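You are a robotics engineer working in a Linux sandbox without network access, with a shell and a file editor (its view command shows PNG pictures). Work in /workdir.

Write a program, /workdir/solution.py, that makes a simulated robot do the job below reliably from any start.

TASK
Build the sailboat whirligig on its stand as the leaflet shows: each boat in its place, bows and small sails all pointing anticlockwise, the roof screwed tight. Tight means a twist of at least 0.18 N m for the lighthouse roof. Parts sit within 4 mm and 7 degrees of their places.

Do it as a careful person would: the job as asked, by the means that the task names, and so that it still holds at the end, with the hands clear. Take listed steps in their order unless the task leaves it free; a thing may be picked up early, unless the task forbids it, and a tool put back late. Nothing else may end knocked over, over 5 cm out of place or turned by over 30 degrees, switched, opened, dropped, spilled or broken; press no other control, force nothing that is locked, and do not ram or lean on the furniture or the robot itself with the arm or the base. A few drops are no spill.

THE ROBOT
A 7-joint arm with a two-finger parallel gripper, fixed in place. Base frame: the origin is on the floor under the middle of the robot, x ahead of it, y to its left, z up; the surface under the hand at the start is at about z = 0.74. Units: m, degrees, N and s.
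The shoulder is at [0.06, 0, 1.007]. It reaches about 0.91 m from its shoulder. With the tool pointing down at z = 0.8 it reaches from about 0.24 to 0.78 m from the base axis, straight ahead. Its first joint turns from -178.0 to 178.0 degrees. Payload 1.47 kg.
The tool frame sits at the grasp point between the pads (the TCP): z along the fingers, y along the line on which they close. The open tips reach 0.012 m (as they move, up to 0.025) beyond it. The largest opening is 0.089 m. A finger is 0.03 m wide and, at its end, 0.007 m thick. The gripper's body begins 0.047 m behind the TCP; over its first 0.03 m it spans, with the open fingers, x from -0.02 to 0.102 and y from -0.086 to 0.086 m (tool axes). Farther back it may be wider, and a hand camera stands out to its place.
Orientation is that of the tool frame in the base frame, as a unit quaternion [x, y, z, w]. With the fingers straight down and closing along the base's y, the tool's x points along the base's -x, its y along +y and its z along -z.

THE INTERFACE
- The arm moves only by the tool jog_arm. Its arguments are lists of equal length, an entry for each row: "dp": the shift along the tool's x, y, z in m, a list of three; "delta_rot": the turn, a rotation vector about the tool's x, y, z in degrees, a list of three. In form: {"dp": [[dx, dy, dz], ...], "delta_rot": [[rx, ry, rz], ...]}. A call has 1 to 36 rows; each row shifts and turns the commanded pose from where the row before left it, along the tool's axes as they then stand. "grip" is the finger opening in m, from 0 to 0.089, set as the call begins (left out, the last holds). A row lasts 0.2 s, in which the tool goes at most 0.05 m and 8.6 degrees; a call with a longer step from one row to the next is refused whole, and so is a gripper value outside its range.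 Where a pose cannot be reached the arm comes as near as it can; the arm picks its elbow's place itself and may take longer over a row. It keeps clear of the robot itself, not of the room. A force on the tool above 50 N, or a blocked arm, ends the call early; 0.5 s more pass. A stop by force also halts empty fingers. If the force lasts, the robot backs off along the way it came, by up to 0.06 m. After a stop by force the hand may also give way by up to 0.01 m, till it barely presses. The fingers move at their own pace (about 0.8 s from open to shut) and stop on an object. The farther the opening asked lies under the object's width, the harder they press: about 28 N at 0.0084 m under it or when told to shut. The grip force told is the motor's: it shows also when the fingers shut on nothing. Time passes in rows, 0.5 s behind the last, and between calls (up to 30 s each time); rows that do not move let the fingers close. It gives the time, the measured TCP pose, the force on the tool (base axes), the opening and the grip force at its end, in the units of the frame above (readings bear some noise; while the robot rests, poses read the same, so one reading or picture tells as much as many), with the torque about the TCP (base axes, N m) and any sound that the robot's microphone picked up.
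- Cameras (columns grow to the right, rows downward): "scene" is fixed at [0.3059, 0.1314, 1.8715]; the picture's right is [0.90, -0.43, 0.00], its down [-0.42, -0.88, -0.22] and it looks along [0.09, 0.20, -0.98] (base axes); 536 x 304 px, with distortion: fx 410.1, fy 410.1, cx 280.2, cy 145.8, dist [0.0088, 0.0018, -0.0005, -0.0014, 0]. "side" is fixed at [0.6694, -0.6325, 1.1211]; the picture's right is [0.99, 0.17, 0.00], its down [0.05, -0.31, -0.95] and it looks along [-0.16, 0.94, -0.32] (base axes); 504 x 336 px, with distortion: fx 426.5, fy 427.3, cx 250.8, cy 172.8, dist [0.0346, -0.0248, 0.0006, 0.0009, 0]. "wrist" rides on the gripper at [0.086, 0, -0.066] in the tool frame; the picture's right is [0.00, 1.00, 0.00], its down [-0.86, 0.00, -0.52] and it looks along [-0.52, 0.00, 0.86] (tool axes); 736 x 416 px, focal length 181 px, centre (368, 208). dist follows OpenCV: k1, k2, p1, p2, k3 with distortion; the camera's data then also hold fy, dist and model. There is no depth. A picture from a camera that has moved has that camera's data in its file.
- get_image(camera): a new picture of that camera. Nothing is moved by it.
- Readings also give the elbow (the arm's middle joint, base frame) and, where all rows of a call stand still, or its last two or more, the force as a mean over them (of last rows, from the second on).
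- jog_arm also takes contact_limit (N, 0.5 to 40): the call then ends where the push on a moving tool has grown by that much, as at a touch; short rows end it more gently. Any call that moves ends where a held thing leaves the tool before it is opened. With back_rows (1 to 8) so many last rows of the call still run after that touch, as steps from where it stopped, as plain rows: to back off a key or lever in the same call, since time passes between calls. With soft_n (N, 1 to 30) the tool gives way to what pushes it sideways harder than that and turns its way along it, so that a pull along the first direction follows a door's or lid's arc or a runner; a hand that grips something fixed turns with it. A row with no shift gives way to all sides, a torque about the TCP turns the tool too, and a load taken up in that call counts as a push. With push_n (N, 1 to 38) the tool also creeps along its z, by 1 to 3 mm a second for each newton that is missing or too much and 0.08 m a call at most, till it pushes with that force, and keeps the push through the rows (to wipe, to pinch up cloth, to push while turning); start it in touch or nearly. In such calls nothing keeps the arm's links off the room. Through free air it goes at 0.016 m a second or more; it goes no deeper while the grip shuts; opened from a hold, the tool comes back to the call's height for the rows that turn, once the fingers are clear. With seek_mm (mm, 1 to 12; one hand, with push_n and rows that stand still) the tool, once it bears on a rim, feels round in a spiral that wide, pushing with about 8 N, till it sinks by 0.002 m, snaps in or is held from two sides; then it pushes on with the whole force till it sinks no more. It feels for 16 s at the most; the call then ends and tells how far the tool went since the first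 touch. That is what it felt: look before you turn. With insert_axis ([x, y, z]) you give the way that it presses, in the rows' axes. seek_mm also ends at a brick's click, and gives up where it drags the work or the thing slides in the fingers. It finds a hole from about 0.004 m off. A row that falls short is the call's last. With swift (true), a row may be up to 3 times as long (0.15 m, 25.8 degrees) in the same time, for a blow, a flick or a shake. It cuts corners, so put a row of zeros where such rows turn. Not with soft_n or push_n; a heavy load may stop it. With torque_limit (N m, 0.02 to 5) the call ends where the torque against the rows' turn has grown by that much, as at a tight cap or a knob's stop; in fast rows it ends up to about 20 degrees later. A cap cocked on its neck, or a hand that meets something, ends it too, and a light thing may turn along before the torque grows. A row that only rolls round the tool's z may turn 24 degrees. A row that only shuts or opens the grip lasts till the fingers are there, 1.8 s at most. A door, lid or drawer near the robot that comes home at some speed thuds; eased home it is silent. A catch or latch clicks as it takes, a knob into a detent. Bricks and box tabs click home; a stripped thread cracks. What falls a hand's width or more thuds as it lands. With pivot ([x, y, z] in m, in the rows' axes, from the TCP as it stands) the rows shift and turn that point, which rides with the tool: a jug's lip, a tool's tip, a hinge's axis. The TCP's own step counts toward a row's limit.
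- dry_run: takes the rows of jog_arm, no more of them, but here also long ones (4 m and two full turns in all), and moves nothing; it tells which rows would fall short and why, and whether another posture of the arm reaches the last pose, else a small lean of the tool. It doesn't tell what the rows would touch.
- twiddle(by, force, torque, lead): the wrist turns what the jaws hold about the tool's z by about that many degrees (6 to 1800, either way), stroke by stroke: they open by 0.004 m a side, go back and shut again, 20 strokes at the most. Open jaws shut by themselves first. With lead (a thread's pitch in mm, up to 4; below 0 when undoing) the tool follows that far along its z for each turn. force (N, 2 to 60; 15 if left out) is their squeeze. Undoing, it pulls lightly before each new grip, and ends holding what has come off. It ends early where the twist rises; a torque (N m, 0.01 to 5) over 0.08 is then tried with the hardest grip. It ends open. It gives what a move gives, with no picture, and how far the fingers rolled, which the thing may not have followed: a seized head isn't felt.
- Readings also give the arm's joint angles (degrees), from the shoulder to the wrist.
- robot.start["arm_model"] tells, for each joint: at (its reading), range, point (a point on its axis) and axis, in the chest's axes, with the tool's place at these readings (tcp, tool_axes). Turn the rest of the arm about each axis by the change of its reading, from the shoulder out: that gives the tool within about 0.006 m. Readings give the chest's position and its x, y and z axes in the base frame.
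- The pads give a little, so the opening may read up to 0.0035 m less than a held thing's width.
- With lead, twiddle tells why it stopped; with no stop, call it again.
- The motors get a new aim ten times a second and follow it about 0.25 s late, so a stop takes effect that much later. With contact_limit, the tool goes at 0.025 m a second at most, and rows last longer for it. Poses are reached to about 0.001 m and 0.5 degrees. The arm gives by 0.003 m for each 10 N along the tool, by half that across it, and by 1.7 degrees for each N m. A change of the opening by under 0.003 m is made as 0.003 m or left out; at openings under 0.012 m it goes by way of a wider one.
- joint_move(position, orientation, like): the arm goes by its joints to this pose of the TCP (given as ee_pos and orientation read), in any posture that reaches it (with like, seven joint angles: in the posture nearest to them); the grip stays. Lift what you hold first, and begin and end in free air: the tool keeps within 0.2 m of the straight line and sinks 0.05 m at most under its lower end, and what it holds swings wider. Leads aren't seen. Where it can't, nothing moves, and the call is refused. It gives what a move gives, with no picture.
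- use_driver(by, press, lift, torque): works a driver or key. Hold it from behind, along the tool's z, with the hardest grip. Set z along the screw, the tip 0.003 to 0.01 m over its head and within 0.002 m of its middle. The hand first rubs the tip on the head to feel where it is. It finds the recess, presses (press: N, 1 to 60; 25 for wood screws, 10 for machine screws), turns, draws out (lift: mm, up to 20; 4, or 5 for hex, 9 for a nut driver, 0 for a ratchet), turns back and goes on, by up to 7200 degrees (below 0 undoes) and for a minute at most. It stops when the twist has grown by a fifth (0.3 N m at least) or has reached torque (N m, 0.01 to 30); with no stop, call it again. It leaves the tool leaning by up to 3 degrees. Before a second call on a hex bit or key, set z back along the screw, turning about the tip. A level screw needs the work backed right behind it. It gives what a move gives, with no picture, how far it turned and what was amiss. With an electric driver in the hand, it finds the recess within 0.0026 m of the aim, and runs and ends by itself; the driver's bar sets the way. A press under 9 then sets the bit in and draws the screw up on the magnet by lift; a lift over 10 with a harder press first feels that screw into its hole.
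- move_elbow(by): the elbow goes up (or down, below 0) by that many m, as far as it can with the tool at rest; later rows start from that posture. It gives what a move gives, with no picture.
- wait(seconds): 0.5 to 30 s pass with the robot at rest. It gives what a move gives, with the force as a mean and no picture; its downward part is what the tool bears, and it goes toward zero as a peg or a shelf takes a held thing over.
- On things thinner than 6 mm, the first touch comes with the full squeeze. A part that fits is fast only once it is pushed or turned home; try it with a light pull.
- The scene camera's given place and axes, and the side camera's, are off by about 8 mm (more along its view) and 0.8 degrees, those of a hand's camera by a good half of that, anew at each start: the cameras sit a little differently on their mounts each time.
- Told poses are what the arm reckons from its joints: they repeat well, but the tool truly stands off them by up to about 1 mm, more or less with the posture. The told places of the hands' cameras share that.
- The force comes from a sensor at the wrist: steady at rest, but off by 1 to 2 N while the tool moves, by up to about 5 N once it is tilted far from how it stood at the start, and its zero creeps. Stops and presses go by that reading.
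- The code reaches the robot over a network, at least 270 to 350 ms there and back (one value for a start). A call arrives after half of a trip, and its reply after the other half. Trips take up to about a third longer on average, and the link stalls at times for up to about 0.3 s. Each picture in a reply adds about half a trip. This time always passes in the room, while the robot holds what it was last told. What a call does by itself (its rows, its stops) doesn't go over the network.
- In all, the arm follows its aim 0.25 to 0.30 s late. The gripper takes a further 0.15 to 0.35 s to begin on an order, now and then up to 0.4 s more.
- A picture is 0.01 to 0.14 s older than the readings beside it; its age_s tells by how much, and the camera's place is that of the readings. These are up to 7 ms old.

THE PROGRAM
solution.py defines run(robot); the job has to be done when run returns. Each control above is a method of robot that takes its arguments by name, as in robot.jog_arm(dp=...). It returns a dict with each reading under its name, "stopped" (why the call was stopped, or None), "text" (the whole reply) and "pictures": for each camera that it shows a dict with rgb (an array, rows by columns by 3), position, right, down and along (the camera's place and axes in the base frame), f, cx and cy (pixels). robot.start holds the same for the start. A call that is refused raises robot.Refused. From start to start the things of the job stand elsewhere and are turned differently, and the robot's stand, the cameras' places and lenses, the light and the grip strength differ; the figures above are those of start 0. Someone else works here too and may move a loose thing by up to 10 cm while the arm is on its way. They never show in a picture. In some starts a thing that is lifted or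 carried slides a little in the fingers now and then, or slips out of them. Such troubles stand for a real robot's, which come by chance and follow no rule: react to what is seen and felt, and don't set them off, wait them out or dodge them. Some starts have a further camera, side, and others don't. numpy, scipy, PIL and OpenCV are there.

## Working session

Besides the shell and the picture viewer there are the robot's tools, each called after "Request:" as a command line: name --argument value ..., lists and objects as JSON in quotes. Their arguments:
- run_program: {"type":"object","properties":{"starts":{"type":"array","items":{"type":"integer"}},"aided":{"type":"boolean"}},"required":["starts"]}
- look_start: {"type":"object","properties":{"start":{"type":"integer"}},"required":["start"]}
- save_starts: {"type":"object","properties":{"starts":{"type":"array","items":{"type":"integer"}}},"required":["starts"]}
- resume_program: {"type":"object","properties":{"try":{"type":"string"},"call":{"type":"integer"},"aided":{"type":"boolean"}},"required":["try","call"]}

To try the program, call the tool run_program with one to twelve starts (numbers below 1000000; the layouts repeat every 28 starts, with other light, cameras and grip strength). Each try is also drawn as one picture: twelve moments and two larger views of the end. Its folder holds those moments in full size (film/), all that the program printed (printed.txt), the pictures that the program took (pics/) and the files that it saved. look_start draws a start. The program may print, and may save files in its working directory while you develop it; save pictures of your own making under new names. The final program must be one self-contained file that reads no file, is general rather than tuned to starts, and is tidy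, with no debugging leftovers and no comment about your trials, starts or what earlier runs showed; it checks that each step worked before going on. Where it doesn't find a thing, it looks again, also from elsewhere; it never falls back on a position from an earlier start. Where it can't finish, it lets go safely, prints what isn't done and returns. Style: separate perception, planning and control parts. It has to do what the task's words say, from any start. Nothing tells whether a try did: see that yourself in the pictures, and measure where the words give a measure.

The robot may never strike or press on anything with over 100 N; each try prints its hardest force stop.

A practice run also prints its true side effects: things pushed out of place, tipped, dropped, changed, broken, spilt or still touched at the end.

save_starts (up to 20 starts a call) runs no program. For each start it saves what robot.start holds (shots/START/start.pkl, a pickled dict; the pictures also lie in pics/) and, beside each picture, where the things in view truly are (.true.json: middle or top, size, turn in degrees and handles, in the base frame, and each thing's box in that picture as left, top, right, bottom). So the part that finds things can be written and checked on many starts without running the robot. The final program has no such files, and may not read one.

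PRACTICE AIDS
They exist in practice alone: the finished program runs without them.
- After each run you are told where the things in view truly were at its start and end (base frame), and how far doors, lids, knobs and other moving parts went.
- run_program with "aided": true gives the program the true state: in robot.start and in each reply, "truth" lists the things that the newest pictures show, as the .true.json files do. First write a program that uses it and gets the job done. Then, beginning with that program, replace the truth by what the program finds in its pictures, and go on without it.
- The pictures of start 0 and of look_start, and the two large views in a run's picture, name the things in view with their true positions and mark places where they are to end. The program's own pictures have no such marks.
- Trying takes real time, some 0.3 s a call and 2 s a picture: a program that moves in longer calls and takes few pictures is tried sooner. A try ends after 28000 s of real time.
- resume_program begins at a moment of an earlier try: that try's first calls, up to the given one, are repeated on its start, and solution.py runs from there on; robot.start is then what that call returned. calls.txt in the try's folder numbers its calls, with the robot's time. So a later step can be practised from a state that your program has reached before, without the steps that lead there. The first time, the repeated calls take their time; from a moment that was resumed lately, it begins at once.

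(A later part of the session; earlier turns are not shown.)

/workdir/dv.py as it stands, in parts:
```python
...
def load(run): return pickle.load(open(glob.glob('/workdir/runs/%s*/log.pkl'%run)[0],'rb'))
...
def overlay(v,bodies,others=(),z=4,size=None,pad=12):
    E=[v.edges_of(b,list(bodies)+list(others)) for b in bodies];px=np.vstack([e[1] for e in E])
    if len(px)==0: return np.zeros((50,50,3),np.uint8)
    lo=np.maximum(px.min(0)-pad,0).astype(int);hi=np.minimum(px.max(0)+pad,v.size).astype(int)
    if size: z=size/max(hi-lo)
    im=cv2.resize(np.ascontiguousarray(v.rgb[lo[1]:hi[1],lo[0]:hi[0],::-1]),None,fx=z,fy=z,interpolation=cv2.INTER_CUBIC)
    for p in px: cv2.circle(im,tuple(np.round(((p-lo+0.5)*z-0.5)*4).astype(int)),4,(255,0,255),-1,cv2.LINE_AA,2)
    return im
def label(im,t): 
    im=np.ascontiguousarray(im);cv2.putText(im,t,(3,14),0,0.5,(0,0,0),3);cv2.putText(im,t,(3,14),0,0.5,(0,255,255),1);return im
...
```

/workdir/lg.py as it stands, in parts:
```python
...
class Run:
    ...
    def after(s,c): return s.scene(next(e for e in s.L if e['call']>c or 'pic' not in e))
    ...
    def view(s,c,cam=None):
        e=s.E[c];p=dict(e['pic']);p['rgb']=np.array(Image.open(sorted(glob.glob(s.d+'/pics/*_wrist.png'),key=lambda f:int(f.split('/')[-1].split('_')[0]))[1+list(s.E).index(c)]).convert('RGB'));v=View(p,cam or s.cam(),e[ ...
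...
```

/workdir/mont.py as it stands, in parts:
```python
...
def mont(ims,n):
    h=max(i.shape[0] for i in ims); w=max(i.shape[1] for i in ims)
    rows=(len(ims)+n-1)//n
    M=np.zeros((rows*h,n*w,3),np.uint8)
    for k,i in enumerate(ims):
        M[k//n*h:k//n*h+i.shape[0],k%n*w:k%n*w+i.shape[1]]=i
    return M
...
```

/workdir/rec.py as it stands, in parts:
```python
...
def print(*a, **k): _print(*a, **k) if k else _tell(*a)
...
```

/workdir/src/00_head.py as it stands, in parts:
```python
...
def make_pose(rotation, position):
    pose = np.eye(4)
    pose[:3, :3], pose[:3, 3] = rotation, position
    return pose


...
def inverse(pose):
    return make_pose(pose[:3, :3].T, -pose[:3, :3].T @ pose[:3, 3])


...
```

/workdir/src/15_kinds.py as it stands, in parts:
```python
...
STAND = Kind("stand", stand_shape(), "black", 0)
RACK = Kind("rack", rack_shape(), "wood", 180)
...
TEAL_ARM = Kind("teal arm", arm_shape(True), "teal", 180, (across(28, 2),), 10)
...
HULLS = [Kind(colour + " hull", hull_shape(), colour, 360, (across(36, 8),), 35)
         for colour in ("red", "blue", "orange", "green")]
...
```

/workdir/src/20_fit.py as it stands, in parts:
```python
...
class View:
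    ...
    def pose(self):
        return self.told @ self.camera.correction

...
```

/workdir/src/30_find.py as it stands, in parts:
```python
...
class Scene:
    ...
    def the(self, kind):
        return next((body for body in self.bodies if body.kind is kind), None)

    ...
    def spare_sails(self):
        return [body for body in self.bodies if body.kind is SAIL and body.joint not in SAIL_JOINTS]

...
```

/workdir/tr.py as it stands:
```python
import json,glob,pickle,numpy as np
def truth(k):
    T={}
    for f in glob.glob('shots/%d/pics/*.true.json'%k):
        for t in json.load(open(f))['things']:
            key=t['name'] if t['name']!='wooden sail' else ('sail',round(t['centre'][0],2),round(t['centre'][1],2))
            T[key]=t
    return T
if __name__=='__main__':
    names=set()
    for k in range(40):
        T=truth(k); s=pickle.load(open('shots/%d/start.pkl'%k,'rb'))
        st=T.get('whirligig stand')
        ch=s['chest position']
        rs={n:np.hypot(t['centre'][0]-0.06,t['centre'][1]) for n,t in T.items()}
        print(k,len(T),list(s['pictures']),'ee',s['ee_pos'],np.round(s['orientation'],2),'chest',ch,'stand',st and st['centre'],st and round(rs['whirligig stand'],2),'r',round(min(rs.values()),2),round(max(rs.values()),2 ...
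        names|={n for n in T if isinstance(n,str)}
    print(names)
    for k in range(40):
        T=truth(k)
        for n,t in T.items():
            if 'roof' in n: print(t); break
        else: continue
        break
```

View /workdir/v/a.png

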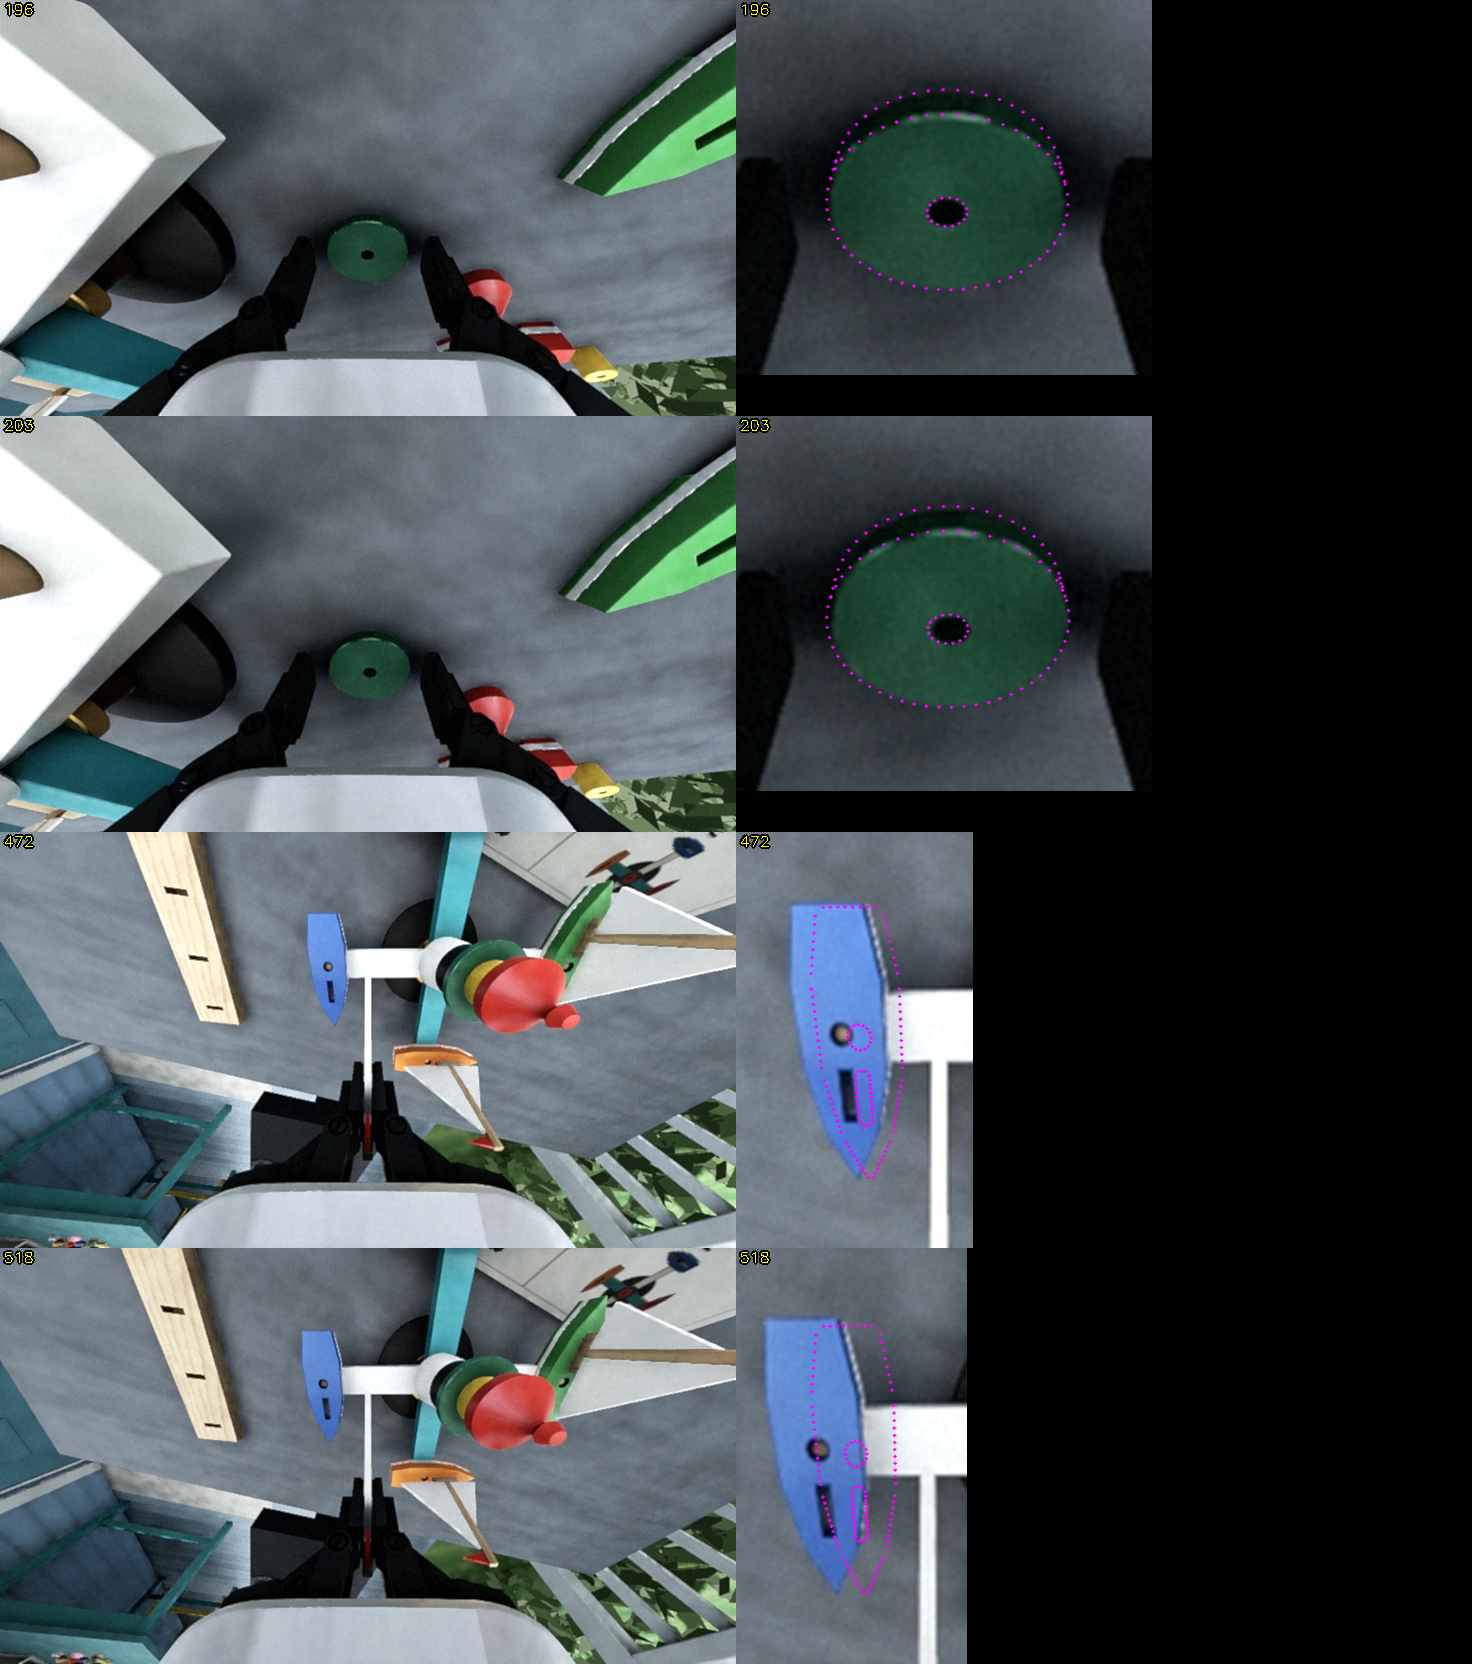

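```bash
cd /workdir && cat > q.py <<'E'
from lg import *
import sys
R=Run(sys.argv[1])
for c,e in R.E.items():
    if c<int(sys.argv[2]): continue
    S=R.after(c)
    T={t['name']:t for t in e['truth']}
    s=[t for n,t in T.items() if 'stand' in n]
    out=[c,e['stack'][-2:] ]
    for nm,k in (('stand',STAND),('blue',HULLS[1]),('teal',TEAL_ARM),('rack',RACK)):
        t=[t for n,t in T.items() if nm in n]
        if t and S.the(k): out+= [nm,np.array(t[0]['centre'])[:2],t[0]['yaw'],((S.the(k).middle-t[0]['centre'])[:2]*1000).round(1)]
    if 'survey' not in e['stack']: print(*out)
E
python3 q.py 020_start2 330 | cut -c1-260 | head -50; grep -v "true held" runs/020_start2/trace.txt | awk '$1>=370 && $1<=441' | cut -c1-200
```

```text
330 ['take', 'reach_for'] stand [ 0.594 -0.017] 18.0 [-0.1  0.3] blue [ 0.409 -0.598] 49.0 [-0.1 -0.3] teal [ 0.593 -0.017] 19.0 [0.9 0.3]
332 ['fetch', 'take'] stand [ 0.594 -0.017] 18.0 [-0.1  0.3] blue [ 0.408 -0.598] 49.0 [-419.4  598. ] teal [ 0.593 -0.017] 19.0 [0.9 0.3]
336 ['line_up', 'look_from'] stand [ 0.594 -0.017] 18.0 [-0.   0.9] blue [0.505 0.119] -161.0 [ 38.5 -23.9] teal [ 0.593 -0.017] 19.0 [1.  0.9]
350 ['height_on_seat', 'look_from'] stand [ 0.594 -0.017] 18.0 [0.1 1.2] blue [0.543 0.095] -161.0 [1.5 0.8] teal [ 0.593 -0.017] 19.0 [1.1 1.2]
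354 ['reach_for', 'look_from'] stand [ 0.594 -0.017] 18.0 [0.1 1.2] blue [0.543 0.095] -161.0 [1.5 0.8] teal [ 0.593 -0.017] 19.0 [1.1 1.2]
357 ['take', 'reach_for'] stand [ 0.594 -0.017] 18.0 [0.1 1.2] blue [0.543 0.095] -161.0 [1.5 0.8] teal [ 0.593 -0.017] 19.0 [1.1 1.2]
359 ['fetch', 'take'] stand [ 0.594 -0.017] 18.0 [0.1 1.2] blue [0.543 0.095] -161.0 [1.5 0.8] teal [ 0.593 -0.017] 19.0 [1.1 1.2]
362 ['line_up', 'look_from'] stand [ 0.594 -0.017] 18.0 [-1.3  0.5] blue [0.543 0.095] -161.0 [-0.4 -0.1] teal [ 0.593 -0.017] 19.0 [-0.3  0.5]
368 ['height_on_seat', 'look_from'] stand [ 0.594 -0.017] 18.0 [-1.   0.6] blue [0.543 0.095] -161.0 [-0.3 -0. ] teal [ 0.593 -0.017] 19.0 [-0.   0.6]
371 ['reach_for', 'look_from'] stand [ 0.594 -0.017] 18.0 [-1.   0.6] blue [0.543 0.095] -161.0 [-0.3 -0. ] teal [ 0.593 -0.017] 19.0 [-0.   0.6]
374 ['take', 'reach_for'] stand [ 0.594 -0.017] 18.0 [-1.   0.6] blue [0.543 0.095] -161.0 [-0.3 -0. ] teal [ 0.593 -0.017] 19.0 [-0.   0.6]
376 ['fetch', 'take'] stand [ 0.594 -0.017] 18.0 [-1.   0.6] blue [0.543 0.095] -161.0 [-0.3 -0. ] teal [ 0.593 -0.017] 19.0 [-0.   0.6]
379 ['line_up', 'look_from'] stand [ 0.594 -0.017] 18.0 [ 0.4 -0.2] blue [0.543 0.095] -161.0 [ 1.  -0.9] teal [ 0.593 -0.017] 19.0 [ 1.4 -0.2]
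401 ['height_on_seat', 'look_from'] stand [ 0.594 -0.017] 18.0 [-0.2 -0.3] blue [0.543 0.095] -161.0 [ 0.2 -1.1] teal [ 0.593 -0.017] 19.0 [ 0.8 -0.3]
404 ['reach_for', 'look_from'] stand [ 0.594 -0.017] 18.0 [-0.2 -0.3] blue [0.543 0.095] -161.0 [ 0.2 -1.1] teal [ 0.593 -0.017] 19.0 [ 0.8 -0.3]
407 ['take', 'reach_for'] stand [ 0.594 -0.017] 18.0 [-0.2 -0.3] blue [0.543 0.095] -161.0 [ 0.2 -1.1] teal [ 0.593 -0.017] 19.0 [ 0.8 -0.3]
409 ['fetch', 'take'] stand [ 0.594 -0.017] 18.0 [-0.2 -0.3] blue [0.543 0.095] -161.0 [ 0.2 -1.1] teal [ 0.593 -0.017] 19.0 [ 0.8 -0.3]
412 ['line_up', 'look_from'] stand [ 0.594 -0.017] 18.0 [-1.1  0.6] blue [0.543 0.095] -161.0 [-0.7 -0.2] teal [ 0.593 -0.017] 19.0 [-0.1  0.6]
418 ['height_on_seat', 'look_from'] stand [ 0.594 -0.017] 18.0 [-0.7  0.7] blue [0.543 0.095] -161.0 [-0.4 -0.2] teal [ 0.593 -0.017] 19.0 [0.3 0.7]
421 ['reach_for', 'look_from'] stand [ 0.594 -0.017] 18.0 [-0.7  0.7] blue [0.543 0.095] -161.0 [-0.4 -0.2] teal [ 0.593 -0.017] 19.0 [0.3 0.7]
424 ['take', 'reach_for'] stand [ 0.594 -0.017] 18.0 [-0.7  0.7] blue [0.543 0.095] -161.0 [-0.4 -0.2] teal [ 0.593 -0.017] 19.0 [0.3 0.7]
426 ['fetch', 'take'] stand [ 0.594 -0.017] 18.0 [-0.7  0.7] blue [0.543 0.095] -161.0 [-0.4 -0.2] teal [ 0.593 -0.017] 19.0 [0.3 0.7]
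429 ['line_up', 'look_from'] stand [ 0.594 -0.017] 18.0 [0.  0.7] blue [0.543 0.095] -161.0 [ 0.4 -0.3] teal [ 0.593 -0.017] 19.0 [1.  0.7]
441 ['height_on_seat', 'look_from'] stand [ 0.594 -0.017] 18.0 [0. 1.] blue [0.543 0.095] -161.0 [ 0.3 -0.4] teal [ 0.593 -0.017] 19.0 [1. 1.]
444 ['reach_for', 'look_from'] stand [ 0.594 -0.017] 18.0 [0. 1.] blue [0.543 0.095] -161.0 [ 0.3 -0.4] teal [ 0.593 -0.017] 19.0 [1. 1.]
447 ['take', 'reach_for'] stand [ 0.594 -0.017] 18.0 [0. 1.] blue [0.543 0.095] -161.0 [ 0.3 -0.4] teal [ 0.593 -0.017] 19.0 [1. 1.]
449 ['fetch', 'take'] stand [ 0.594 -0.017] 18.0 [0. 1.] blue [0.543 0.095] -161.0 [ 0.3 -0.4] teal [ 0.593 -0.017] 19.0 [1. 1.]
453 ['line_up', 'look_from'] stand [ 0.594 -0.017] 18.0 [ 0. -1.] blue [0.543 0.095] -161.0 [ 0.9 -3.1] teal [ 0.593 -0.017] 19.0 [ 1. -1.]
461 ['height_on_seat', 'look_from'] stand [ 0.594 -0.017] 18.0 [ 0.3 -2.2] blue [0.543 0.095] -161.0 [ 2.1 -6.8] teal [ 0.593 -0.017] 19.0 [ 1.3 -2.2]
464 ['reach_for', 'look_from'] stand [ 0.594 -0.017] 18.0 [ 0.3 -2.2] blue [0.543 0.095] -161.0 [ 2.1 -6.8] teal [ 0.593 -0.017] 19.0 [ 1.3 -2.2]
467 ['take', 'reach_for'] stand [ 0.594 -0.017] 18.0 [ 0.3 -2.2] blue [0.543 0.095] -161.0 [ 2.1 -6.8] teal [ 0.593 -0.017] 19.0 [ 1.3 -2.2]
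469 ['fetch', 'take'] stand [ 0.594 -0.017] 18.0 [ 0.3 -2.2] blue [0.543 0.095] -161.0 [ 2.1 -6.8] teal [ 0.593 -0.017] 19.0 [ 1.3 -2.2]
472 ['line_up', 'look_from'] stand [ 0.594 -0.017] 18.0 [ 0.4 -2.5] blue [0.543 0.095] -161.0 [  3.9 -14.8] teal [ 0.593 -0.017] 19.0 [ 1.4 -2.5]
475 ['line_up', 'look_from'] stand [ 0.594 -0.017] 18.0 [ 0.4 -2.5] blue [0.543 0.095] -161.0 [  3.9 -14.8] teal [ 0.593 -0.017] 19.0 [ 1.4 -2.5]
510 ['reach_for', 'look_from'] stand [ 0.594 -0.017] 18.0 [ 0.4 -2.5] blue [0.543 0.095] -161.0 [  3.9 -14.8] teal [ 0.593 -0.017] 19.0 [ 1.4 -2.5]
513 ['take', 'reach_for'] stand [ 0.594 -0.017] 18.0 [ 0.4 -2.5] blue [0.543 0.095] -161.0 [  3.9 -14.8] teal [ 0.593 -0.017] 19.0 [ 1.4 -2.5]
515 ['fetch', 'take'] stand [ 0.594 -0.017] 18.0 [ 0.4 -2.5] blue [0.543 0.095] -161.0 [  3.9 -14.8] teal [ 0.593 -0.017] 19.0 [ 1.4 -2.5]
518 ['line_up', 'look_from'] stand [ 0.594 -0.017] 18.0 [ 0.4 -2.5] blue [0.543 0.095] -161.0 [  3.9 -14.8] teal [ 0.593 -0.017] 19.0 [ 1.4 -2.5]
521 ['line_up', 'look_from'] stand [ 0.594 -0.017] 18.0 [ 0.4 -2.5] blue [0.543 0.095] -161.0 [  3.9 -14.8] teal [ 0.593 -0.017] 19.0 [ 1.4 -2.5]
556 ['reach_for', 'look_from'] stand [ 0.594 -0.017] 18.0 [ 0.4 -2.5] blue [0.543 0.095] -161.0 [  3.9 -14.8] teal [ 0.593 -0.017] 19.0 [ 1.4 -2.5]
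559 ['take', 'reach_for'] stand [ 0.594 -0.017] 18.0 [ 0.4 -2.5] blue [0.543 0.095] -161.0 [  3.9 -14.8] teal [ 0.593 -0.017] 19.0 [ 1.4 -2.5]
561 ['fetch', 'take'] stand [ 0.594 -0.017] 18.0 [ 0.4 -2.5] blue [0.543 0.095] -161.0 [  3.9 -14.8] teal [ 0.593 -0.017] 19.0 [ 1.4 -2.5]
564 ['line_up', 'look_from'] stand [ 0.594 -0.017] 18.0 [ 0.4 -2.5] blue [0.543 0.095] -161.0 [  3.9 -14.8] teal [ 0.593 -0.017] 19.0 [ 1.4 -2.5]
567 ['line_up', 'look_from'] stand [ 0.594 -0.017] 18.0 [ 0.4 -2.5] blue [0.543 0.095] -161.0 [  3.9 -14.8] teal [ 0.593 -0.017] 19.0 [ 1.4 -2.5]
602 ['reach_for', 'look_from'] stand [ 0.594 -0.017] 18.0 [ 0.4 -2.5] blue [0.543 0.095] -161.0 [  3.9 -14.8] teal [ 0.593 -0.017] 19.0 [ 1.4 -2.5]
605 ['take', 'reach_for'] stand [ 0.594 -0.017] 18.0 [ 0.4 -2.5] blue [0.543 0.095] -161.0 [  3.9 -14.8] teal [ 0.593 -0.017] 19.0 [ 1.4 -2.5]
607 ['fetch', 'take'] stand [ 0.594 -0.017] 18.0 [ 0.4 -2.5] blue [0.543 0.095] -161.0 [  3.9 -14.8] teal [ 0.593 -0.017] 19.0 [ 1.4 -2.5]
610 ['line_up', 'look_from'] stand [ 0.594 -0.017] 18.0 [ 0.4 -2.5] blue [0.543 0.095] -161.0 [  3.9 -14.8] teal [ 0.593 -0.017] 19.0 [ 1.4 -2.5]
 371 1023.9  sight green hull True [ 0.4 -0.5 -0. ] [0. 0. 0.] 0.84 0.90
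 374 1029.9  sight green hull True [-0.2  0.5  0. ] [0.  0.  0.1] 0.84 0.82
 376 1033.0  seize green hull True off [-0.1  0.1  0.5] [ 0.2 -0.2 -0.2] bias [-0.9  0.2  0.8] [ 0.  -0.2  0. ] w 0.036 tilt 0 [-32  45   1  84  -1  50  26]
 379 1042.6  sight stand True [ 1.4 -0.8  0. ] [0.  0.  0.1] 0.34 0.48
 379 1042.6  closely white arm [-0.2  0.3  0. ] [0.  0.  0.1] 0.86
 379 1042.6  held True [ 0.6 -0.   0. ] [0. 0. 0.] free [-1.2 -0.1  1.4] [ 0.  -0.5  0. ] 0.76 [ -4  37 -14  81   9  63 141]
 397 1074.9  down taps 9 [13.8 15.1 15.1 13.8  4.7  5.6  4.9  4.3  0. ] F [0.0, -0.5, 1.1]
 397 1074.9  let go [-2.   0.1  0. ] [-0.   0.3 -0.2] F [0.0, -0.5, 1.1]
 401 1080.5  sight stand True [-0.6 -0.1  0. ] [0.  0.  0.1] 0.40 0.49
 401 1080.5  mounted green hull -0.8 yaw 19.2
 404 1091.6  sight rack True [-0.2  0.9  0. ] [ 0.  0. -0.] 0.93 0.88
 404 1091.6  closely sail [-0.1 -0.9 -0. ] [0.  0.  0.4] 0.92
 404 1091.6  sight sail True [-0.2 -0.1 -0. ] [0.  0.  0.4] 0.92 0.10
 407 1097.8  sight rack True [ 0.3 -0.1  0. ] [0. 0. 0.] 0.93 0.81
 407 1097.8  closely sail [-0.3 -0.1  0. ] [0.  0.  0.9] 0.88
 407 1097.8  sight sail True [-0.  -0.1  0. ] [0.  0.  0.9] 0.88 0.12
 409 1101.2  seize sail True off [-0.   0.4 -0.1] [ 0.1 -0.2 -1.1] bias [-1.7 -0.  -0.4] [-0.  -1.3 -0. ] w 0.0052 tilt 0 [ 24  42   6  77  -4  62 109]
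 412 1109.8  sight stand True [-0.9  0.9  0. ] [ 0.  0. -0.] 0.54 0.57
 412 1109.8  closely orange hull [ 0.1 -0.3  0. ] [0.  0.  0.3] 0.93
 412 1109.8  held True [0.2 0.2 0. ] [0. 0. 0.] free [-0.1  0.2 -1.8] [-0. -1. -0.] 0.87 [  0 -14  -9 135  -3  60  64]
 414 1117.2  down taps 1 [0.1] F [-0.2, 0.1, 0.7]
 414 1117.2  let go [ 0.9 -0.9  0.1] [-0.4 -0.3  0. ] F [-0.2, 0.1, 0.7]
 418 1123.0  sight stand True [0.4 0.1 0. ] [0.  0.  0.1] 0.63 0.61
 418 1123.0  mounted sail 0.5 yaw 19.2
 421 1134.4  sight rack True [ 0. -0.  0.] [0. 0. 0.] 0.97 0.89
 421 1134.4  closely sail [-0.3  0.2  0. ] [ 0.   0.  -0.7] 0.83
 421 1134.4  sight sail True [-0.3  0.2 -0. ] [ 0.   0.  -0.6] 0.83 0.36
 424 1140.6  sight rack True [0.  0.2 0. ] [ 0.  0. -0.] 0.95 0.85
 424 1140.6  closely sail [ 0.3 -1.3  0. ] [ 0.   0.  -0.1] 0.77
 424 1140.6  sight sail True [ 0.3 -1.2 -0. ] [ 0.   0.  -0.1] 0.77 0.32
 426 1144.2  seize sail True off [-2.2  1.1 -0.2] [-0.3 -0.   0.2] bias [ 1.   0.2 -1.5] [ 0.  -0.6  0. ] w 0.0048 tilt 0 [ 26  17   7 116  -3  47 -68]
 429 1154.8  sight stand True [ 0.7 -0.   0. ] [ 0.  0. -0.] 0.73 0.65
 429 1154.8  closely red hull [-0.2  0.3  0. ] [ 0.  -0.  -0.1] 0.93
 429 1154.8  held True [ 0.3  0.3 -2.2] [ 0.  -1.2  0. ] free [-0.2  0.  -2.3] [ 0.  -1.2  0. ] 0.82 [ 22  27 -21  86  10  69  70]
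 437 1172.2  down taps 4 [2.1 2.1 2.  1.9] F [0.0, -0.1, 0.7]
 437 1172.2  let go [-1.1  0.9  1.9] [-0.3 -0.1 -0. ] F [0.0, -0.1, 0.7]
 441 1178.4  sight stand True [-0.   0.3  0. ] [0.  0.  0.1] 0.82 0.64
 441 1178.4  mounted sail 0.3 yaw 19.2
```

```bash
cd /workdir && python3 q.py 020_start6 260 | cut -c1-260 | head -14;  cat > q2.py <<'E'
from lg import *
R=Run('020_start6')
ims=[]
for c in (271,276,279,324,327,329):
    v=R.view(c);S=R.after(c)
    b=[S.the(RACK)]+S.spare_sails()
    print(c,[(t['name'],t['centre'],t['yaw'],t['tilt']) for t in R.E[c]['truth'] if 'sail' in t['name'] or 'rack' in t['name']])
    ims.append(label(overlay(v,b,S.bodies,size=700,pad=30),str(c)))
cv2.imwrite('v/a.png',mont(ims,2))
E
python3 q2.py
```

```text
262 ['line_up', 'look_from'] stand [0.486 0.012] -167.0 [-0.   0.4] blue [0.419 0.115] -152.0 [-1.2 -0.9] teal [0.486 0.013] -153.0 [-0.  -0.6]
268 ['height_on_seat', 'look_from'] stand [0.486 0.012] -167.0 [-0.   0.3] blue [0.419 0.115] -152.0 [-1.3 -1. ] teal [0.486 0.013] -153.0 [-0.  -0.7]
271 ['reach_for', 'look_from'] stand [0.486 0.012] -167.0 [-0.   0.3] blue [0.419 0.115] -152.0 [-1.3 -1. ] teal [0.486 0.013] -153.0 [-0.  -0.7]
274 ['take', 'reach_for'] stand [0.486 0.012] -167.0 [-0.   0.3] blue [0.419 0.115] -152.0 [-1.3 -1. ] teal [0.486 0.013] -153.0 [-0.  -0.7]
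276 ['fetch', 'take'] stand [0.486 0.012] -167.0 [-0.   0.3] blue [0.419 0.115] -152.0 [-1.3 -1. ] teal [0.486 0.013] -153.0 [-0.  -0.7]
279 ['line_up', 'look_from'] stand [0.486 0.012] -167.0 [-0.3  0.6] blue [0.419 0.115] -152.0 [-0.9 -0.3] teal [0.486 0.013] -153.0 [-0.3 -0.4]
321 ['height_on_seat', 'look_from'] stand [0.486 0.012] -167.0 [-0.1  1.1] blue [0.419 0.115] -152.0 [-0.7  0.2] teal [0.486 0.013] -153.0 [-0.1  0.1]
324 ['reach_for', 'look_from'] stand [0.486 0.012] -167.0 [-0.1  1.1] blue [0.419 0.115] -152.0 [-0.7  0.2] teal [0.486 0.013] -153.0 [-0.1  0.1]
327 ['take', 'reach_for'] stand [0.486 0.012] -167.0 [-0.1  1.1] blue [0.419 0.115] -152.0 [-0.7  0.2] teal [0.486 0.013] -153.0 [-0.1  0.1]
329 ['fetch', 'take'] stand [0.486 0.012] -167.0 [-0.1  1.1] blue [0.419 0.115] -152.0 [-0.7  0.2] teal [0.486 0.013] -153.0 [-0.1  0.1]
396 ['reach_for', 'look_from'] stand [0.486 0.012] -167.0 [-0.1  1.1] blue [0.419 0.115] -152.0 [-0.7  0.2] teal [0.486 0.013] -153.0 [-0.1  0.1]
461 ['reach_for', 'look_from'] stand [0.486 0.012] -167.0 [-0.1  1.1] blue [0.419 0.115] -152.0 [-0.7  0.2] teal [0.486 0.013] -153.0 [-0.1  0.1]
526 ['reach_for', 'look_from'] stand [0.486 0.012] -167.0 [-0.1  1.1] blue [0.419 0.115] -152.0 [-0.7  0.2] teal [0.486 0.013] -153.0 [-0.1  0.1]
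271 [('wooden sail', [0.475, 0.335, 0.81], -62.0, 0), ('wooden sail', [0.537, 0.367, 0.81], -62.0, 0), ('wooden sail', [0.599, 0.4, 0.81], -62.0, 0), ('wooden sail', [0.661, 0.433, 0.81], -62.0, 0)]
276 [('wooden sail', [0.475, 0.335, 0.81], -62.0, 0), ('wooden sail', [0.537, 0.367, 0.81], -62.0, 0), ('wooden sail', [0.599, 0.4, 0.81], -62.0, 0), ('wooden sail', [0.661, 0.433, 0.81], -62.0, 0)]
279 [('wooden sail', [0.475, 0.335, 0.81], -62.0, 0), ('wooden sail', [0.537, 0.367, 0.81], -62.0, 0), ('wooden sail', [0.599, 0.4, 0.81], -62.0, 0), ('wooden sail', [0.372, -0.099, 0.917], -62.0, 2)]
324 [('wooden sail', [0.475, 0.335, 0.81], -62.0, 0), ('wooden sail', [0.537, 0.367, 0.81], -62.0, 0), ('wooden sail', [0.599, 0.4, 0.81], -62.0, 0), ('wooden sail', [0.383, -0.054, 0.875], -63.0, 0)]
327 [('wooden sail', [0.475, 0.335, 0.81], -62.0, 0), ('wooden sail', [0.537, 0.367, 0.81], -62.0, 0), ('wooden sail', [0.599, 0.4, 0.81], -62.0, 0), ('wooden sail', [0.383, -0.054, 0.875], -63.0, 0)]
329 [('wooden sail', [0.475, 0.334, 0.81], -62.0, 0), ('wooden sail', [0.537, 0.367, 0.81], -62.0, 0), ('wooden sail', [0.599, 0.4, 0.81], -62.0, 0), ('wooden sail', [0.383, -0.054, 0.875], -63.0, 0)]
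```

View /workdir/v/a.png

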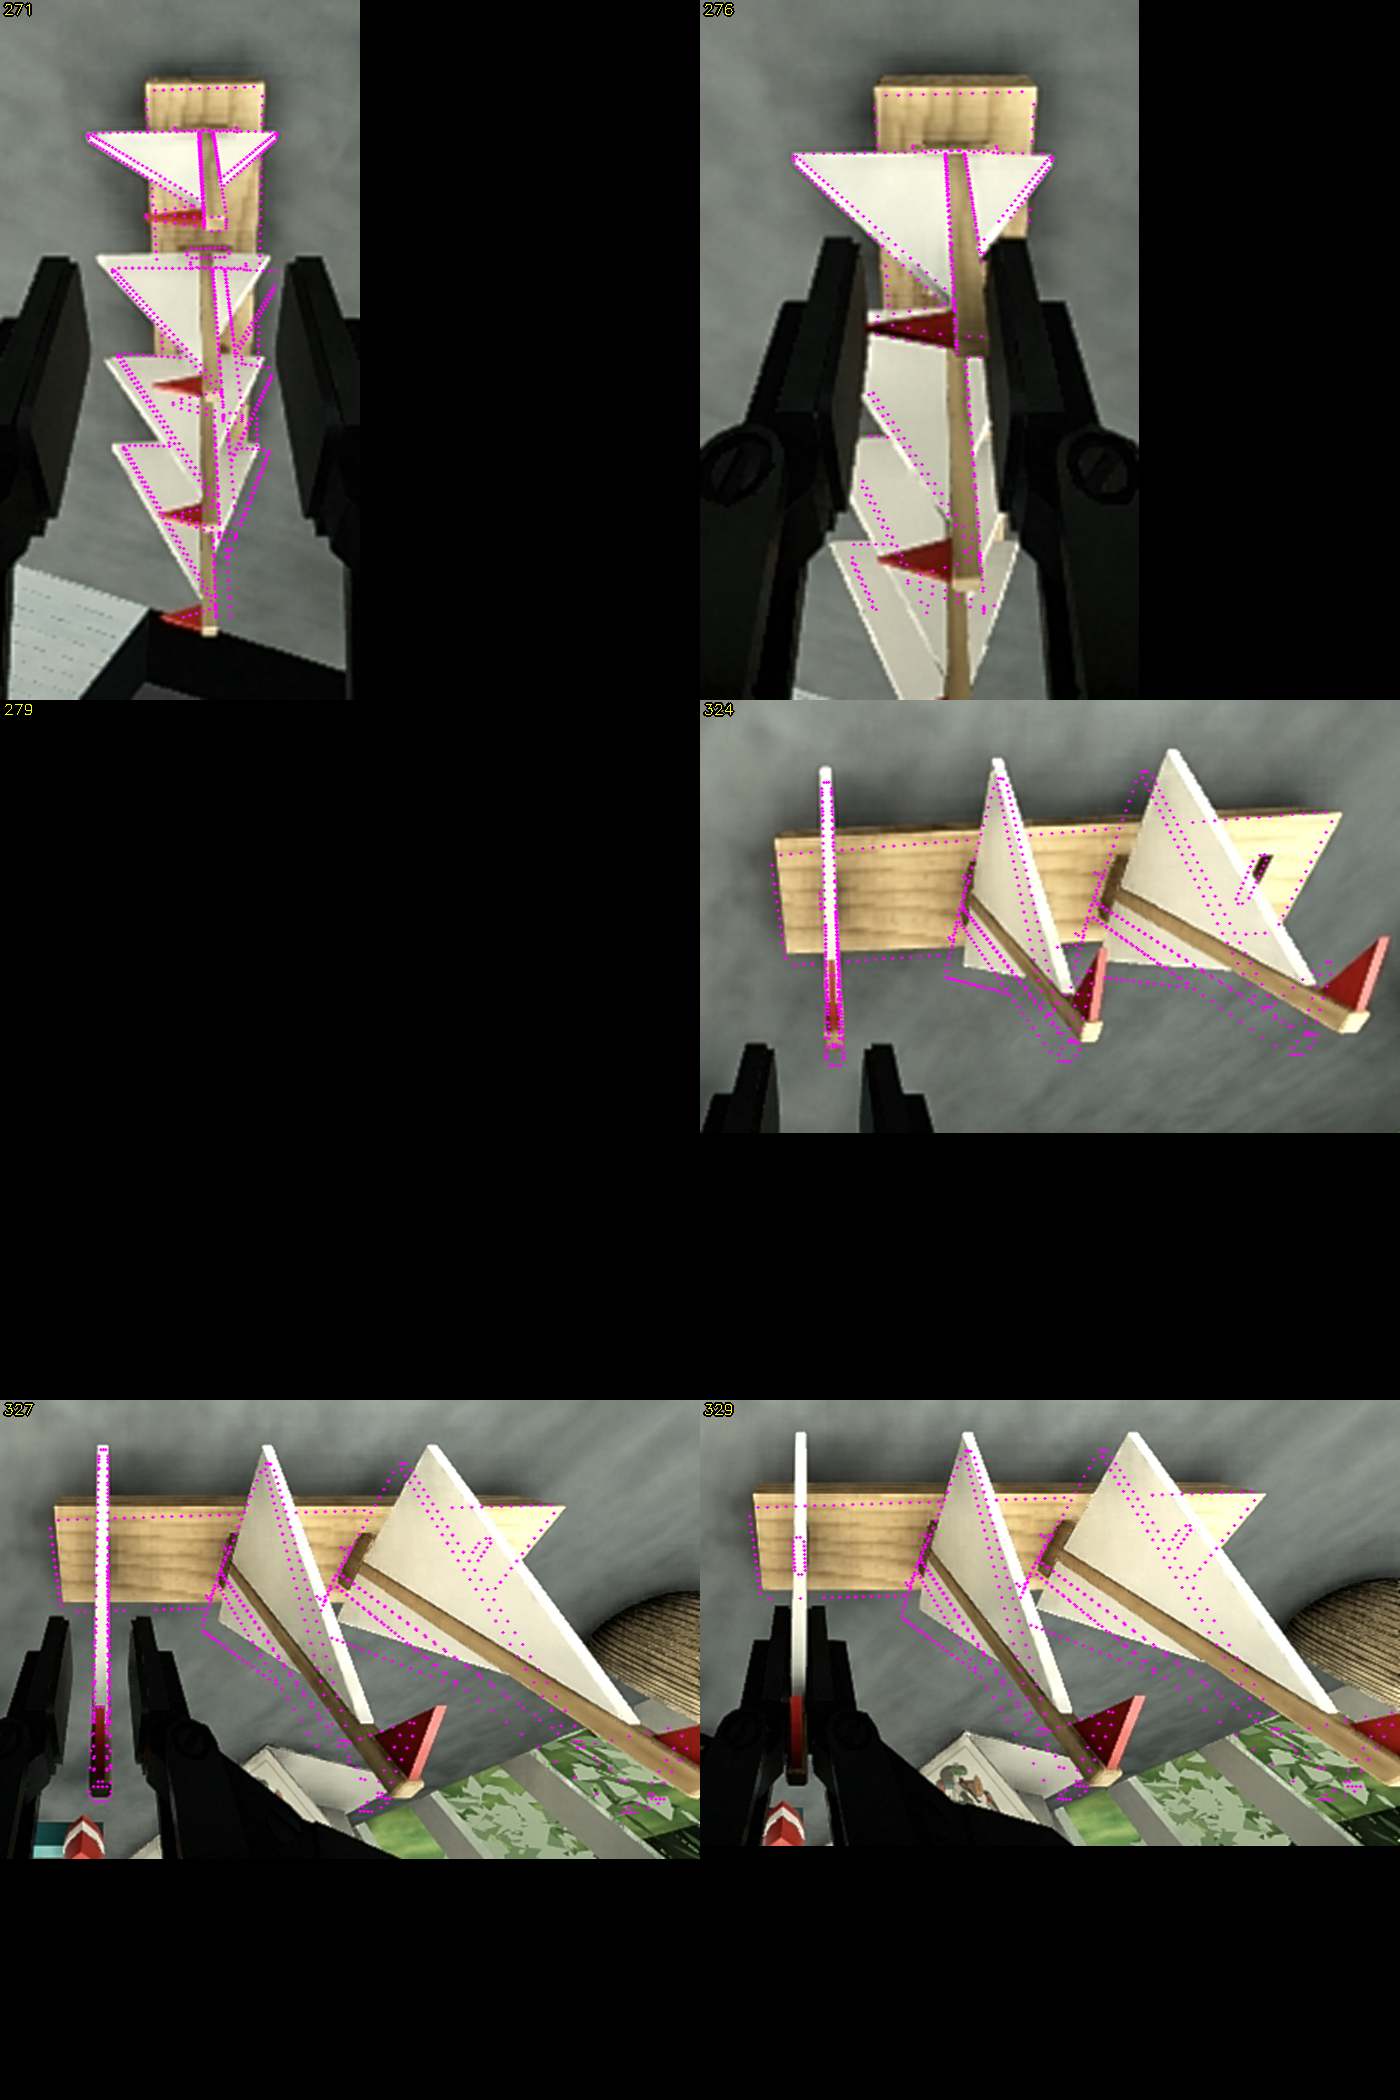

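```bash
cd /workdir && python3 - <<'E'
import re
s=open('src/00_head.py').read()
s=s.replace('''    return make_pose(pose[:3, :3].T, -pose[:3, :3].T @ pose[:3, 3])''','''    return np.linalg.inv(pose)''')
open('src/00_head.py','w').write(s)
E
cat det.py | head -40; cat pr.sh; for d in runs/01[6-9]* runs/020*; do echo $d $(ls $d/pics | wc -l) $(ls $d/*.pkl $d/trace.txt 2>/dev/null | wc -l); done; python3 - <<'E'
import json
print(json.load(open('/workdir/shots/6/pics/000_scene.true.json')) if 0 else '')
import glob
f=glob.glob('/workdir/shots/6/**/*scene*.true.json',recursive=True)[0]
d=json.load(open(f))
d=d if isinstance(d,list) else d.get('things',d)
for t in d: print(t)
E
```

```text
from dv import *
import tr,time,sys
def runs(): return sorted(glob.glob('/workdir/runs/01[56]_*'))
NAMES={'whirligig stand':STAND,'brass bearing disc':BRASS_DISC,'teal cross arm':TEAL_ARM,'white cross arm':WHITE_ARM,'white tower piece':WHITE_TOWER,'black tower piece':BLACK_TOWER,'gallery disc':GALLERY,'lantern bead':LANTERN}
for h in HULLS: NAMES[h.colour+' boat hull']=h
def truthbodies(k):
    B={}
    for n,t in tr.truth(k).items():
        c=t['centre'];nm=t['name']
        if nm=='wooden sail': B['sail%d'%sum('sail' in str(q) for q in B if isinstance(q,str))]=Body(SAIL,upright(c[0],c[1],0.746,t['yaw'])@shift(0.012))
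        elif nm in NAMES: B[NAMES[nm]]=Body(NAMES[nm],upright(c[0],c[1],0.74,t['yaw'])@shift(-0.0115 if 'hull' in nm else 0))
    return B
if __name__=='__main__':
  for d in runs():
    k=int(d.split('start')[1]);L=pickle.load(open(d+'/log.pkl','rb'));cam=HandCamera();V=mkviews(L,cam);B=truthbodies(k)
    t0=time.time();cam.grey=table_grey(V);print('\n#',k,end=' ');F=[]
    for kind in [STAND,TEAL_ARM]+HULLS+[RACK,WHITE_ARM,LEAFLET,BRASS_DISC,GALLERY,WHITE_TOWER,ROOF,LANTERN,BLACK_TOWER]:
        f=search(kind,V,F,(0.45,0.05),0.8)
        if not f: print(kind.name,'NONE');continue
        b=f[0][3];F.append(b)
        nxt=[q for q in f if gap(q[3].pose,b.pose)>0.06][:1];ff=lambda q:'%.0f/%.0f/%.0f'%tuple(100*np.array(q[:3]))
        e=('BAD' if gap(b.pose,B[kind].pose)>0.015 or (kind.symmetry and abs(wrap((heading(b.pose)-heading(B[kind].pose))*360/kind.symmetry))>8) else '') if kind in B else str(b.pose[:2,3].round(2))+' %.0f'%heading(b.pose)
        if kind not in B and kind not in (ROOF,RACK) or e=='BAD' or sum(f[0][:3])<2.5 or (nxt and sum(f[0][:3])-sum(nxt[0][:3])<0.6): print(kind.name[:7],ff(f[0]),'('+ff(nxt[0])+')' if nxt else '',e,end='; ')
    rack=[b for b in F if b.kind is RACK][0];S=[]
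    for sl in RACK_SLOTS:
        r=[]
        for fl in (0,180):
            b=Body(SAIL,rack.pose@sl@turn('z',fl));N=nearest_views(V,b,4);fit([b],N,F,play=(0,0,2,2,2,0),reaches=(2,1.5));r.append((support(b,N,F),colour_match(b,N,F),b))
        r.sort(key=lambda q:-q[0]-q[1]);b=r[0][2];t=min([B[q] for q in B if isinstance(q,str)],key=lambda t:gap(t.pose,b.pose))
        print('sail %.2f/%.2f (%.2f/%.2f) %.0f'%(*r[0][:2],*r[1][:2],wrap(heading(b.pose)-heading(t.pose))),end=' ')
    print(' T',round(time.time()-t0))
#!/bin/bash
sed -e 's/mean force[^|]*|\?//; s/joints allow[^|]*|\?//; s/stopped in row \([0-9]*\): the force on the tool changed by as much as was asked; the commanded pose now lies on the row.s line, as far along as the tool got/STOP\1/g' runs/$1*/printed.txt | cut -c1-${2:-330}
runs/016_start0 28 1
runs/016_start11 28 1
runs/016_start14 28 1
runs/016_start2 28 1
runs/016_start20 28 1
runs/016_start9 28 1
runs/017_start22 44 1
runs/018_start22 172 1
runs/019_start0 72 2
runs/019_start11 208 2
runs/019_start14 92 2
runs/019_start9 202 2
runs/020_start1 260 2
runs/020_start2 348 2
runs/020_start3 268 2
runs/020_start4 202 2
runs/020_start5 304 2
runs/020_start6 342 2

{'name': 'whirligig stand', 'centre': [0.486, 0.012, 0.834], 'size': [0.13, 0.13, 0.188], 'yaw': -167.0, 'tilt': 0, 'foot_top_z': [0.74, 0.928], 'box': [224, 135, 260, 171]}
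{'name': 'brass bearing disc', 'centre': [0.328, -0.352, 0.744], 'size': [0.056, 0.056, 0.008], 'yaw': -137.0, 'tilt': 0, 'foot_top_z': [0.74, 0.748], 'box': [296, 240, 313, 257]}
{'name': 'teal cross arm', 'centre': [0.509, 0.132, 0.756], 'size': [0.28, 0.028, 0.033], 'yaw': 177.0, 'tilt': 0, 'foot_top_z': [0.74, 0.773], 'box': [191, 100, 246, 162]}
{'name': 'white cross arm', 'centre': [0.544, 0.228, 0.756], 'size': [0.28, 0.028, 0.033], 'yaw': -7.0, 'tilt': 0, 'foot_top_z': [0.74, 0.773], 'box': [174, 82, 233, 139]}
{'name': 'red boat hull', 'centre': [0.37, -0.162, 0.752], 'size': [0.113, 0.036, 0.024], 'yaw': 112.0, 'tilt': 0, 'foot_top_z': [0.74, 0.764], 'box': [249, 200, 281, 213]}
{'name': 'wooden sail', 'centre': [0.475, 0.335, 0.81], 'size': [0.096, 0.005, 0.128], 'yaw': -62.0, 'tilt': 0, 'foot_top_z': [0.746, 0.874], 'box': [157, 94, 182, 110]}
{'name': 'blue boat hull', 'centre': [0.455, -0.378, 0.752], 'size': [0.113, 0.036, 0.024], 'yaw': 4.0, 'tilt': 0, 'foot_top_z': [0.74, 0.764], 'box': [319, 205, 338, 236]}
{'name': 'wooden sail', 'centre': [0.537, 0.367, 0.81], 'size': [0.096, 0.005, 0.128], 'yaw': -62.0, 'tilt': 0, 'foot_top_z': [0.746, 0.874], 'box': [159, 76, 185, 92]}
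{'name': 'orange boat hull', 'centre': [0.592, -0.38, 0.752], 'size': [0.113, 0.036, 0.024], 'yaw': 40.0, 'tilt': 0, 'foot_top_z': [0.74, 0.764], 'box': [345, 171, 358, 204]}
{'name': 'wooden sail', 'centre': [0.599, 0.4, 0.81], 'size': [0.096, 0.005, 0.128], 'yaw': -62.0, 'tilt': 0, 'foot_top_z': [0.746, 0.874], 'box': [163, 58, 189, 77]}
{'name': 'green boat hull', 'centre': [0.563, -0.552, 0.752], 'size': [0.113, 0.036, 0.024], 'yaw': 140.0, 'tilt': 0, 'foot_top_z': [0.74, 0.764], 'box': [375, 212, 408, 228]}
{'name': 'wooden sail', 'centre': [0.661, 0.433, 0.81], 'size': [0.096, 0.005, 0.128], 'yaw': -62.0, 'tilt': 0, 'foot_top_z': [0.746, 0.874], 'box': [167, 41, 191, 61]}
{'name': 'white tower piece', 'centre': [0.497, -0.13, 0.762], 'size': [0.052, 0.052, 0.045], 'yaw': 44.0, 'tilt': 0, 'foot_top_z': [0.74, 0.785], 'box': [269, 162, 284, 178]}
{'name': 'black tower piece', 'centre': [0.469, -0.442, 0.757], 'size': [0.044, 0.044, 0.035], 'yaw': -81.0, 'tilt': 0, 'foot_top_z': [0.74, 0.775], 'box': [343, 221, 356, 234]}
{'name': 'gallery disc', 'centre': [0.475, -0.258, 0.744], 'size': [0.054, 0.054, 0.009], 'yaw': -109.0, 'tilt': 0, 'foot_top_z': [0.74, 0.749], 'box': [296, 188, 312, 204]}
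{'name': 'lantern bead', 'centre': [0.661, -0.29, 0.751], 'size': [0.03, 0.03, 0.022], 'yaw': -92.0, 'tilt': 0, 'foot_top_z': [0.74, 0.762], 'box': [334, 152, 343, 162]}
```

```bash
cd /workdir && for d in runs/019* runs/020*; do echo $d; grep -E "^ *[0-9]+ +held|STOP|MOVED|Trouble" $d/printed.txt | cut -c1-130; done; sed -n 1,200p runs/020_start6/calls.txt | sed -n '1,3p'; grep -n "^33[01]" runs/020_start6/calls.txt | cut -c1-300
```

```text
runs/019_start0
  51 MOVED orange boat hull [0.474 0.257 0.752] [0.629 0.268 0.752] -135.0 -170.0 0
 raise Trouble(f"the {body.kind.name} isn't seen on its seat")
<run_path>.Trouble: the white arm isn't seen on its seat
runs/019_start11
  52 MOVED red boat hull [0.422 0.338 0.752] [0.379 0.223 0.752] -85.0 -145.0 0
  66 MOVED white tower piece [0.539 0.305 0.763] [0.437 0.137 0.762] 133.0 123.0 0
    raise Trouble(f"the {joint.base.name} isn't where it was")
<run_path>.Trouble: the blue hull isn't where it was
runs/019_start14
  50 MOVED white tower piece [ 0.595 -0.039  0.763] [ 0.563 -0.135  0.762] -108.0 -123.0 0
  64 MOVED red boat hull [0.349 0.057 0.752] [ 0.391 -0.274  0.752] -169.0 125.0 0
 135 MOVED black tower piece [ 0.622 -0.194  0.757] [ 0.6   -0.273  0.757] -9.0 -17.0 0
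<run_path>.Trouble: the jaws didn't shut on the black tower piece
runs/019_start9
  52 MOVED brass bearing disc [0.781 0.378 0.744] [0.7   0.056 0.744] -143.0 -153.0 0
    raise Trouble(f"the {joint.base.name} isn't where it was")
<run_path>.Trouble: the blue hull isn't where it was
runs/020_start1
 360 Trouble: the green hull didn't go onto the white arm.
 543 Trouble: the sail didn't go onto the orange hull.
runs/020_start2
 211 Trouble: the gallery disc is seen at another place each time.
 336  held True [-1.3  0.1  1.4] [-0.  -0.7 -0. ] free [-0.4  0.1  0.5] [-0.  -0.1 -0. ] 0.81 [-11   8  27 125  -5  48   0]
 429  held True [ 0.3  0.3 -2.2] [ 0.  -1.2  0. ] free [-0.2  0.  -2.3] [ 0.  -1.2  0. ] 0.82 [ 22  27 -21  86  10  69  70]
 472 Trouble: the blue hull isn't where it was.
 518 Trouble: the blue hull isn't where it was.
 564 Trouble: the blue hull isn't where it was.
 610 Trouble: the blue hull isn't where it was.
    raise Trouble("the same step failed several times")
<run_path>.Trouble: the same step failed several times
runs/020_start3
  58  held True [-2.8 -0.2  1.6] [0.  0.5 0. ] free [ 0.3 -0.1 -0.3] [-0.   0.3 -0. ] 0.81 [ -4   0   1 115   0  65 -10]
 157 Trouble: the jaws didn't shut well on the black tower piece.
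 251  held True [-2.6  0.   1.7] [ 0.   0.4 -0. ] free [-0. -0.  0.] [-0. -0.  0.] 0.84 [ -3   0   0 116   0  65  -9]
 484 Trouble: the sail didn't go onto the green hull.
 487  held True [-1.6  0.1  0. ] [0. 0. 0.] free [-1.4  0.1  0.4] [ 0.  -0.3 -0. ] 0.87 [ 22  -7  22 139   4  48 -44]
runs/020_start4
runs/020_start5
 172 MOVED black tower piece [0.628 0.421 0.757] [0.534 0.43  0.757] 119.0 118.0 0
 176 Trouble: the black tower piece isn't where it was.
 442  held True [ 4.3  0.4 -0.6] [ 0.   1.3 -0. ] free [ 3.3 -0.  -0.8] [ 0.   0.8 -0. ] 0.81 [ 49  -7   8 127   1  60 -12]
 450 Trouble: the sail hasn't gone all the way down.
 478 Trouble: a sail is nowhere to be seen.
 506 Trouble: a sail is nowhere to be seen.
 534 Trouble: a sail is nowhere to be seen.
    raise Trouble("the same step failed several times")
<run_path>.Trouble: the same step failed several times
runs/020_start6
  81  held True [-0.1 -0.1  3. ] [ 0. -1.  0.] free [ 0. -0. -0.] [ 0. -0.  0.] 0.93 [  6 -18  -2 132   0  65  67]
 244  held True [-0.1 -0.3  2.8] [-0.  -1.2 -0. ] free [-0.1  0.   0.1] [-0.  -0.1 -0. ] 0.90 [  1 -34  -9 163  -6  50  61]
 279  held True [-3.9 -1.6  1.2] [ 0.  -0.4  0. ] free [-1.1 -0.3  1.7] [-0.   0.3 -0. ] 0.55 [ -4 -35 -16 146  -2  61 -45]
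 331 STOP jog_arm stopped in row 1: the held thing left the tool; the commanded pose is now the measured one
 331 Trouble: stopped in row 1: the held thing left the tool; the commanded pose is now the measured one.
 396 Trouble: the sail isn't where it was.
 461 Trouble: the sail isn't where it was.
 526 Trouble: the sail isn't where it was.
    raise Trouble("the same step failed several times")
<run_path>.Trouble: the same step failed several times
1 1.6 s jog_arm
2 5.4 s joint_move
3 7.5 s jog_arm
330:330 923.4 s jog_arm
331:331 924.4 s jog_arm
```

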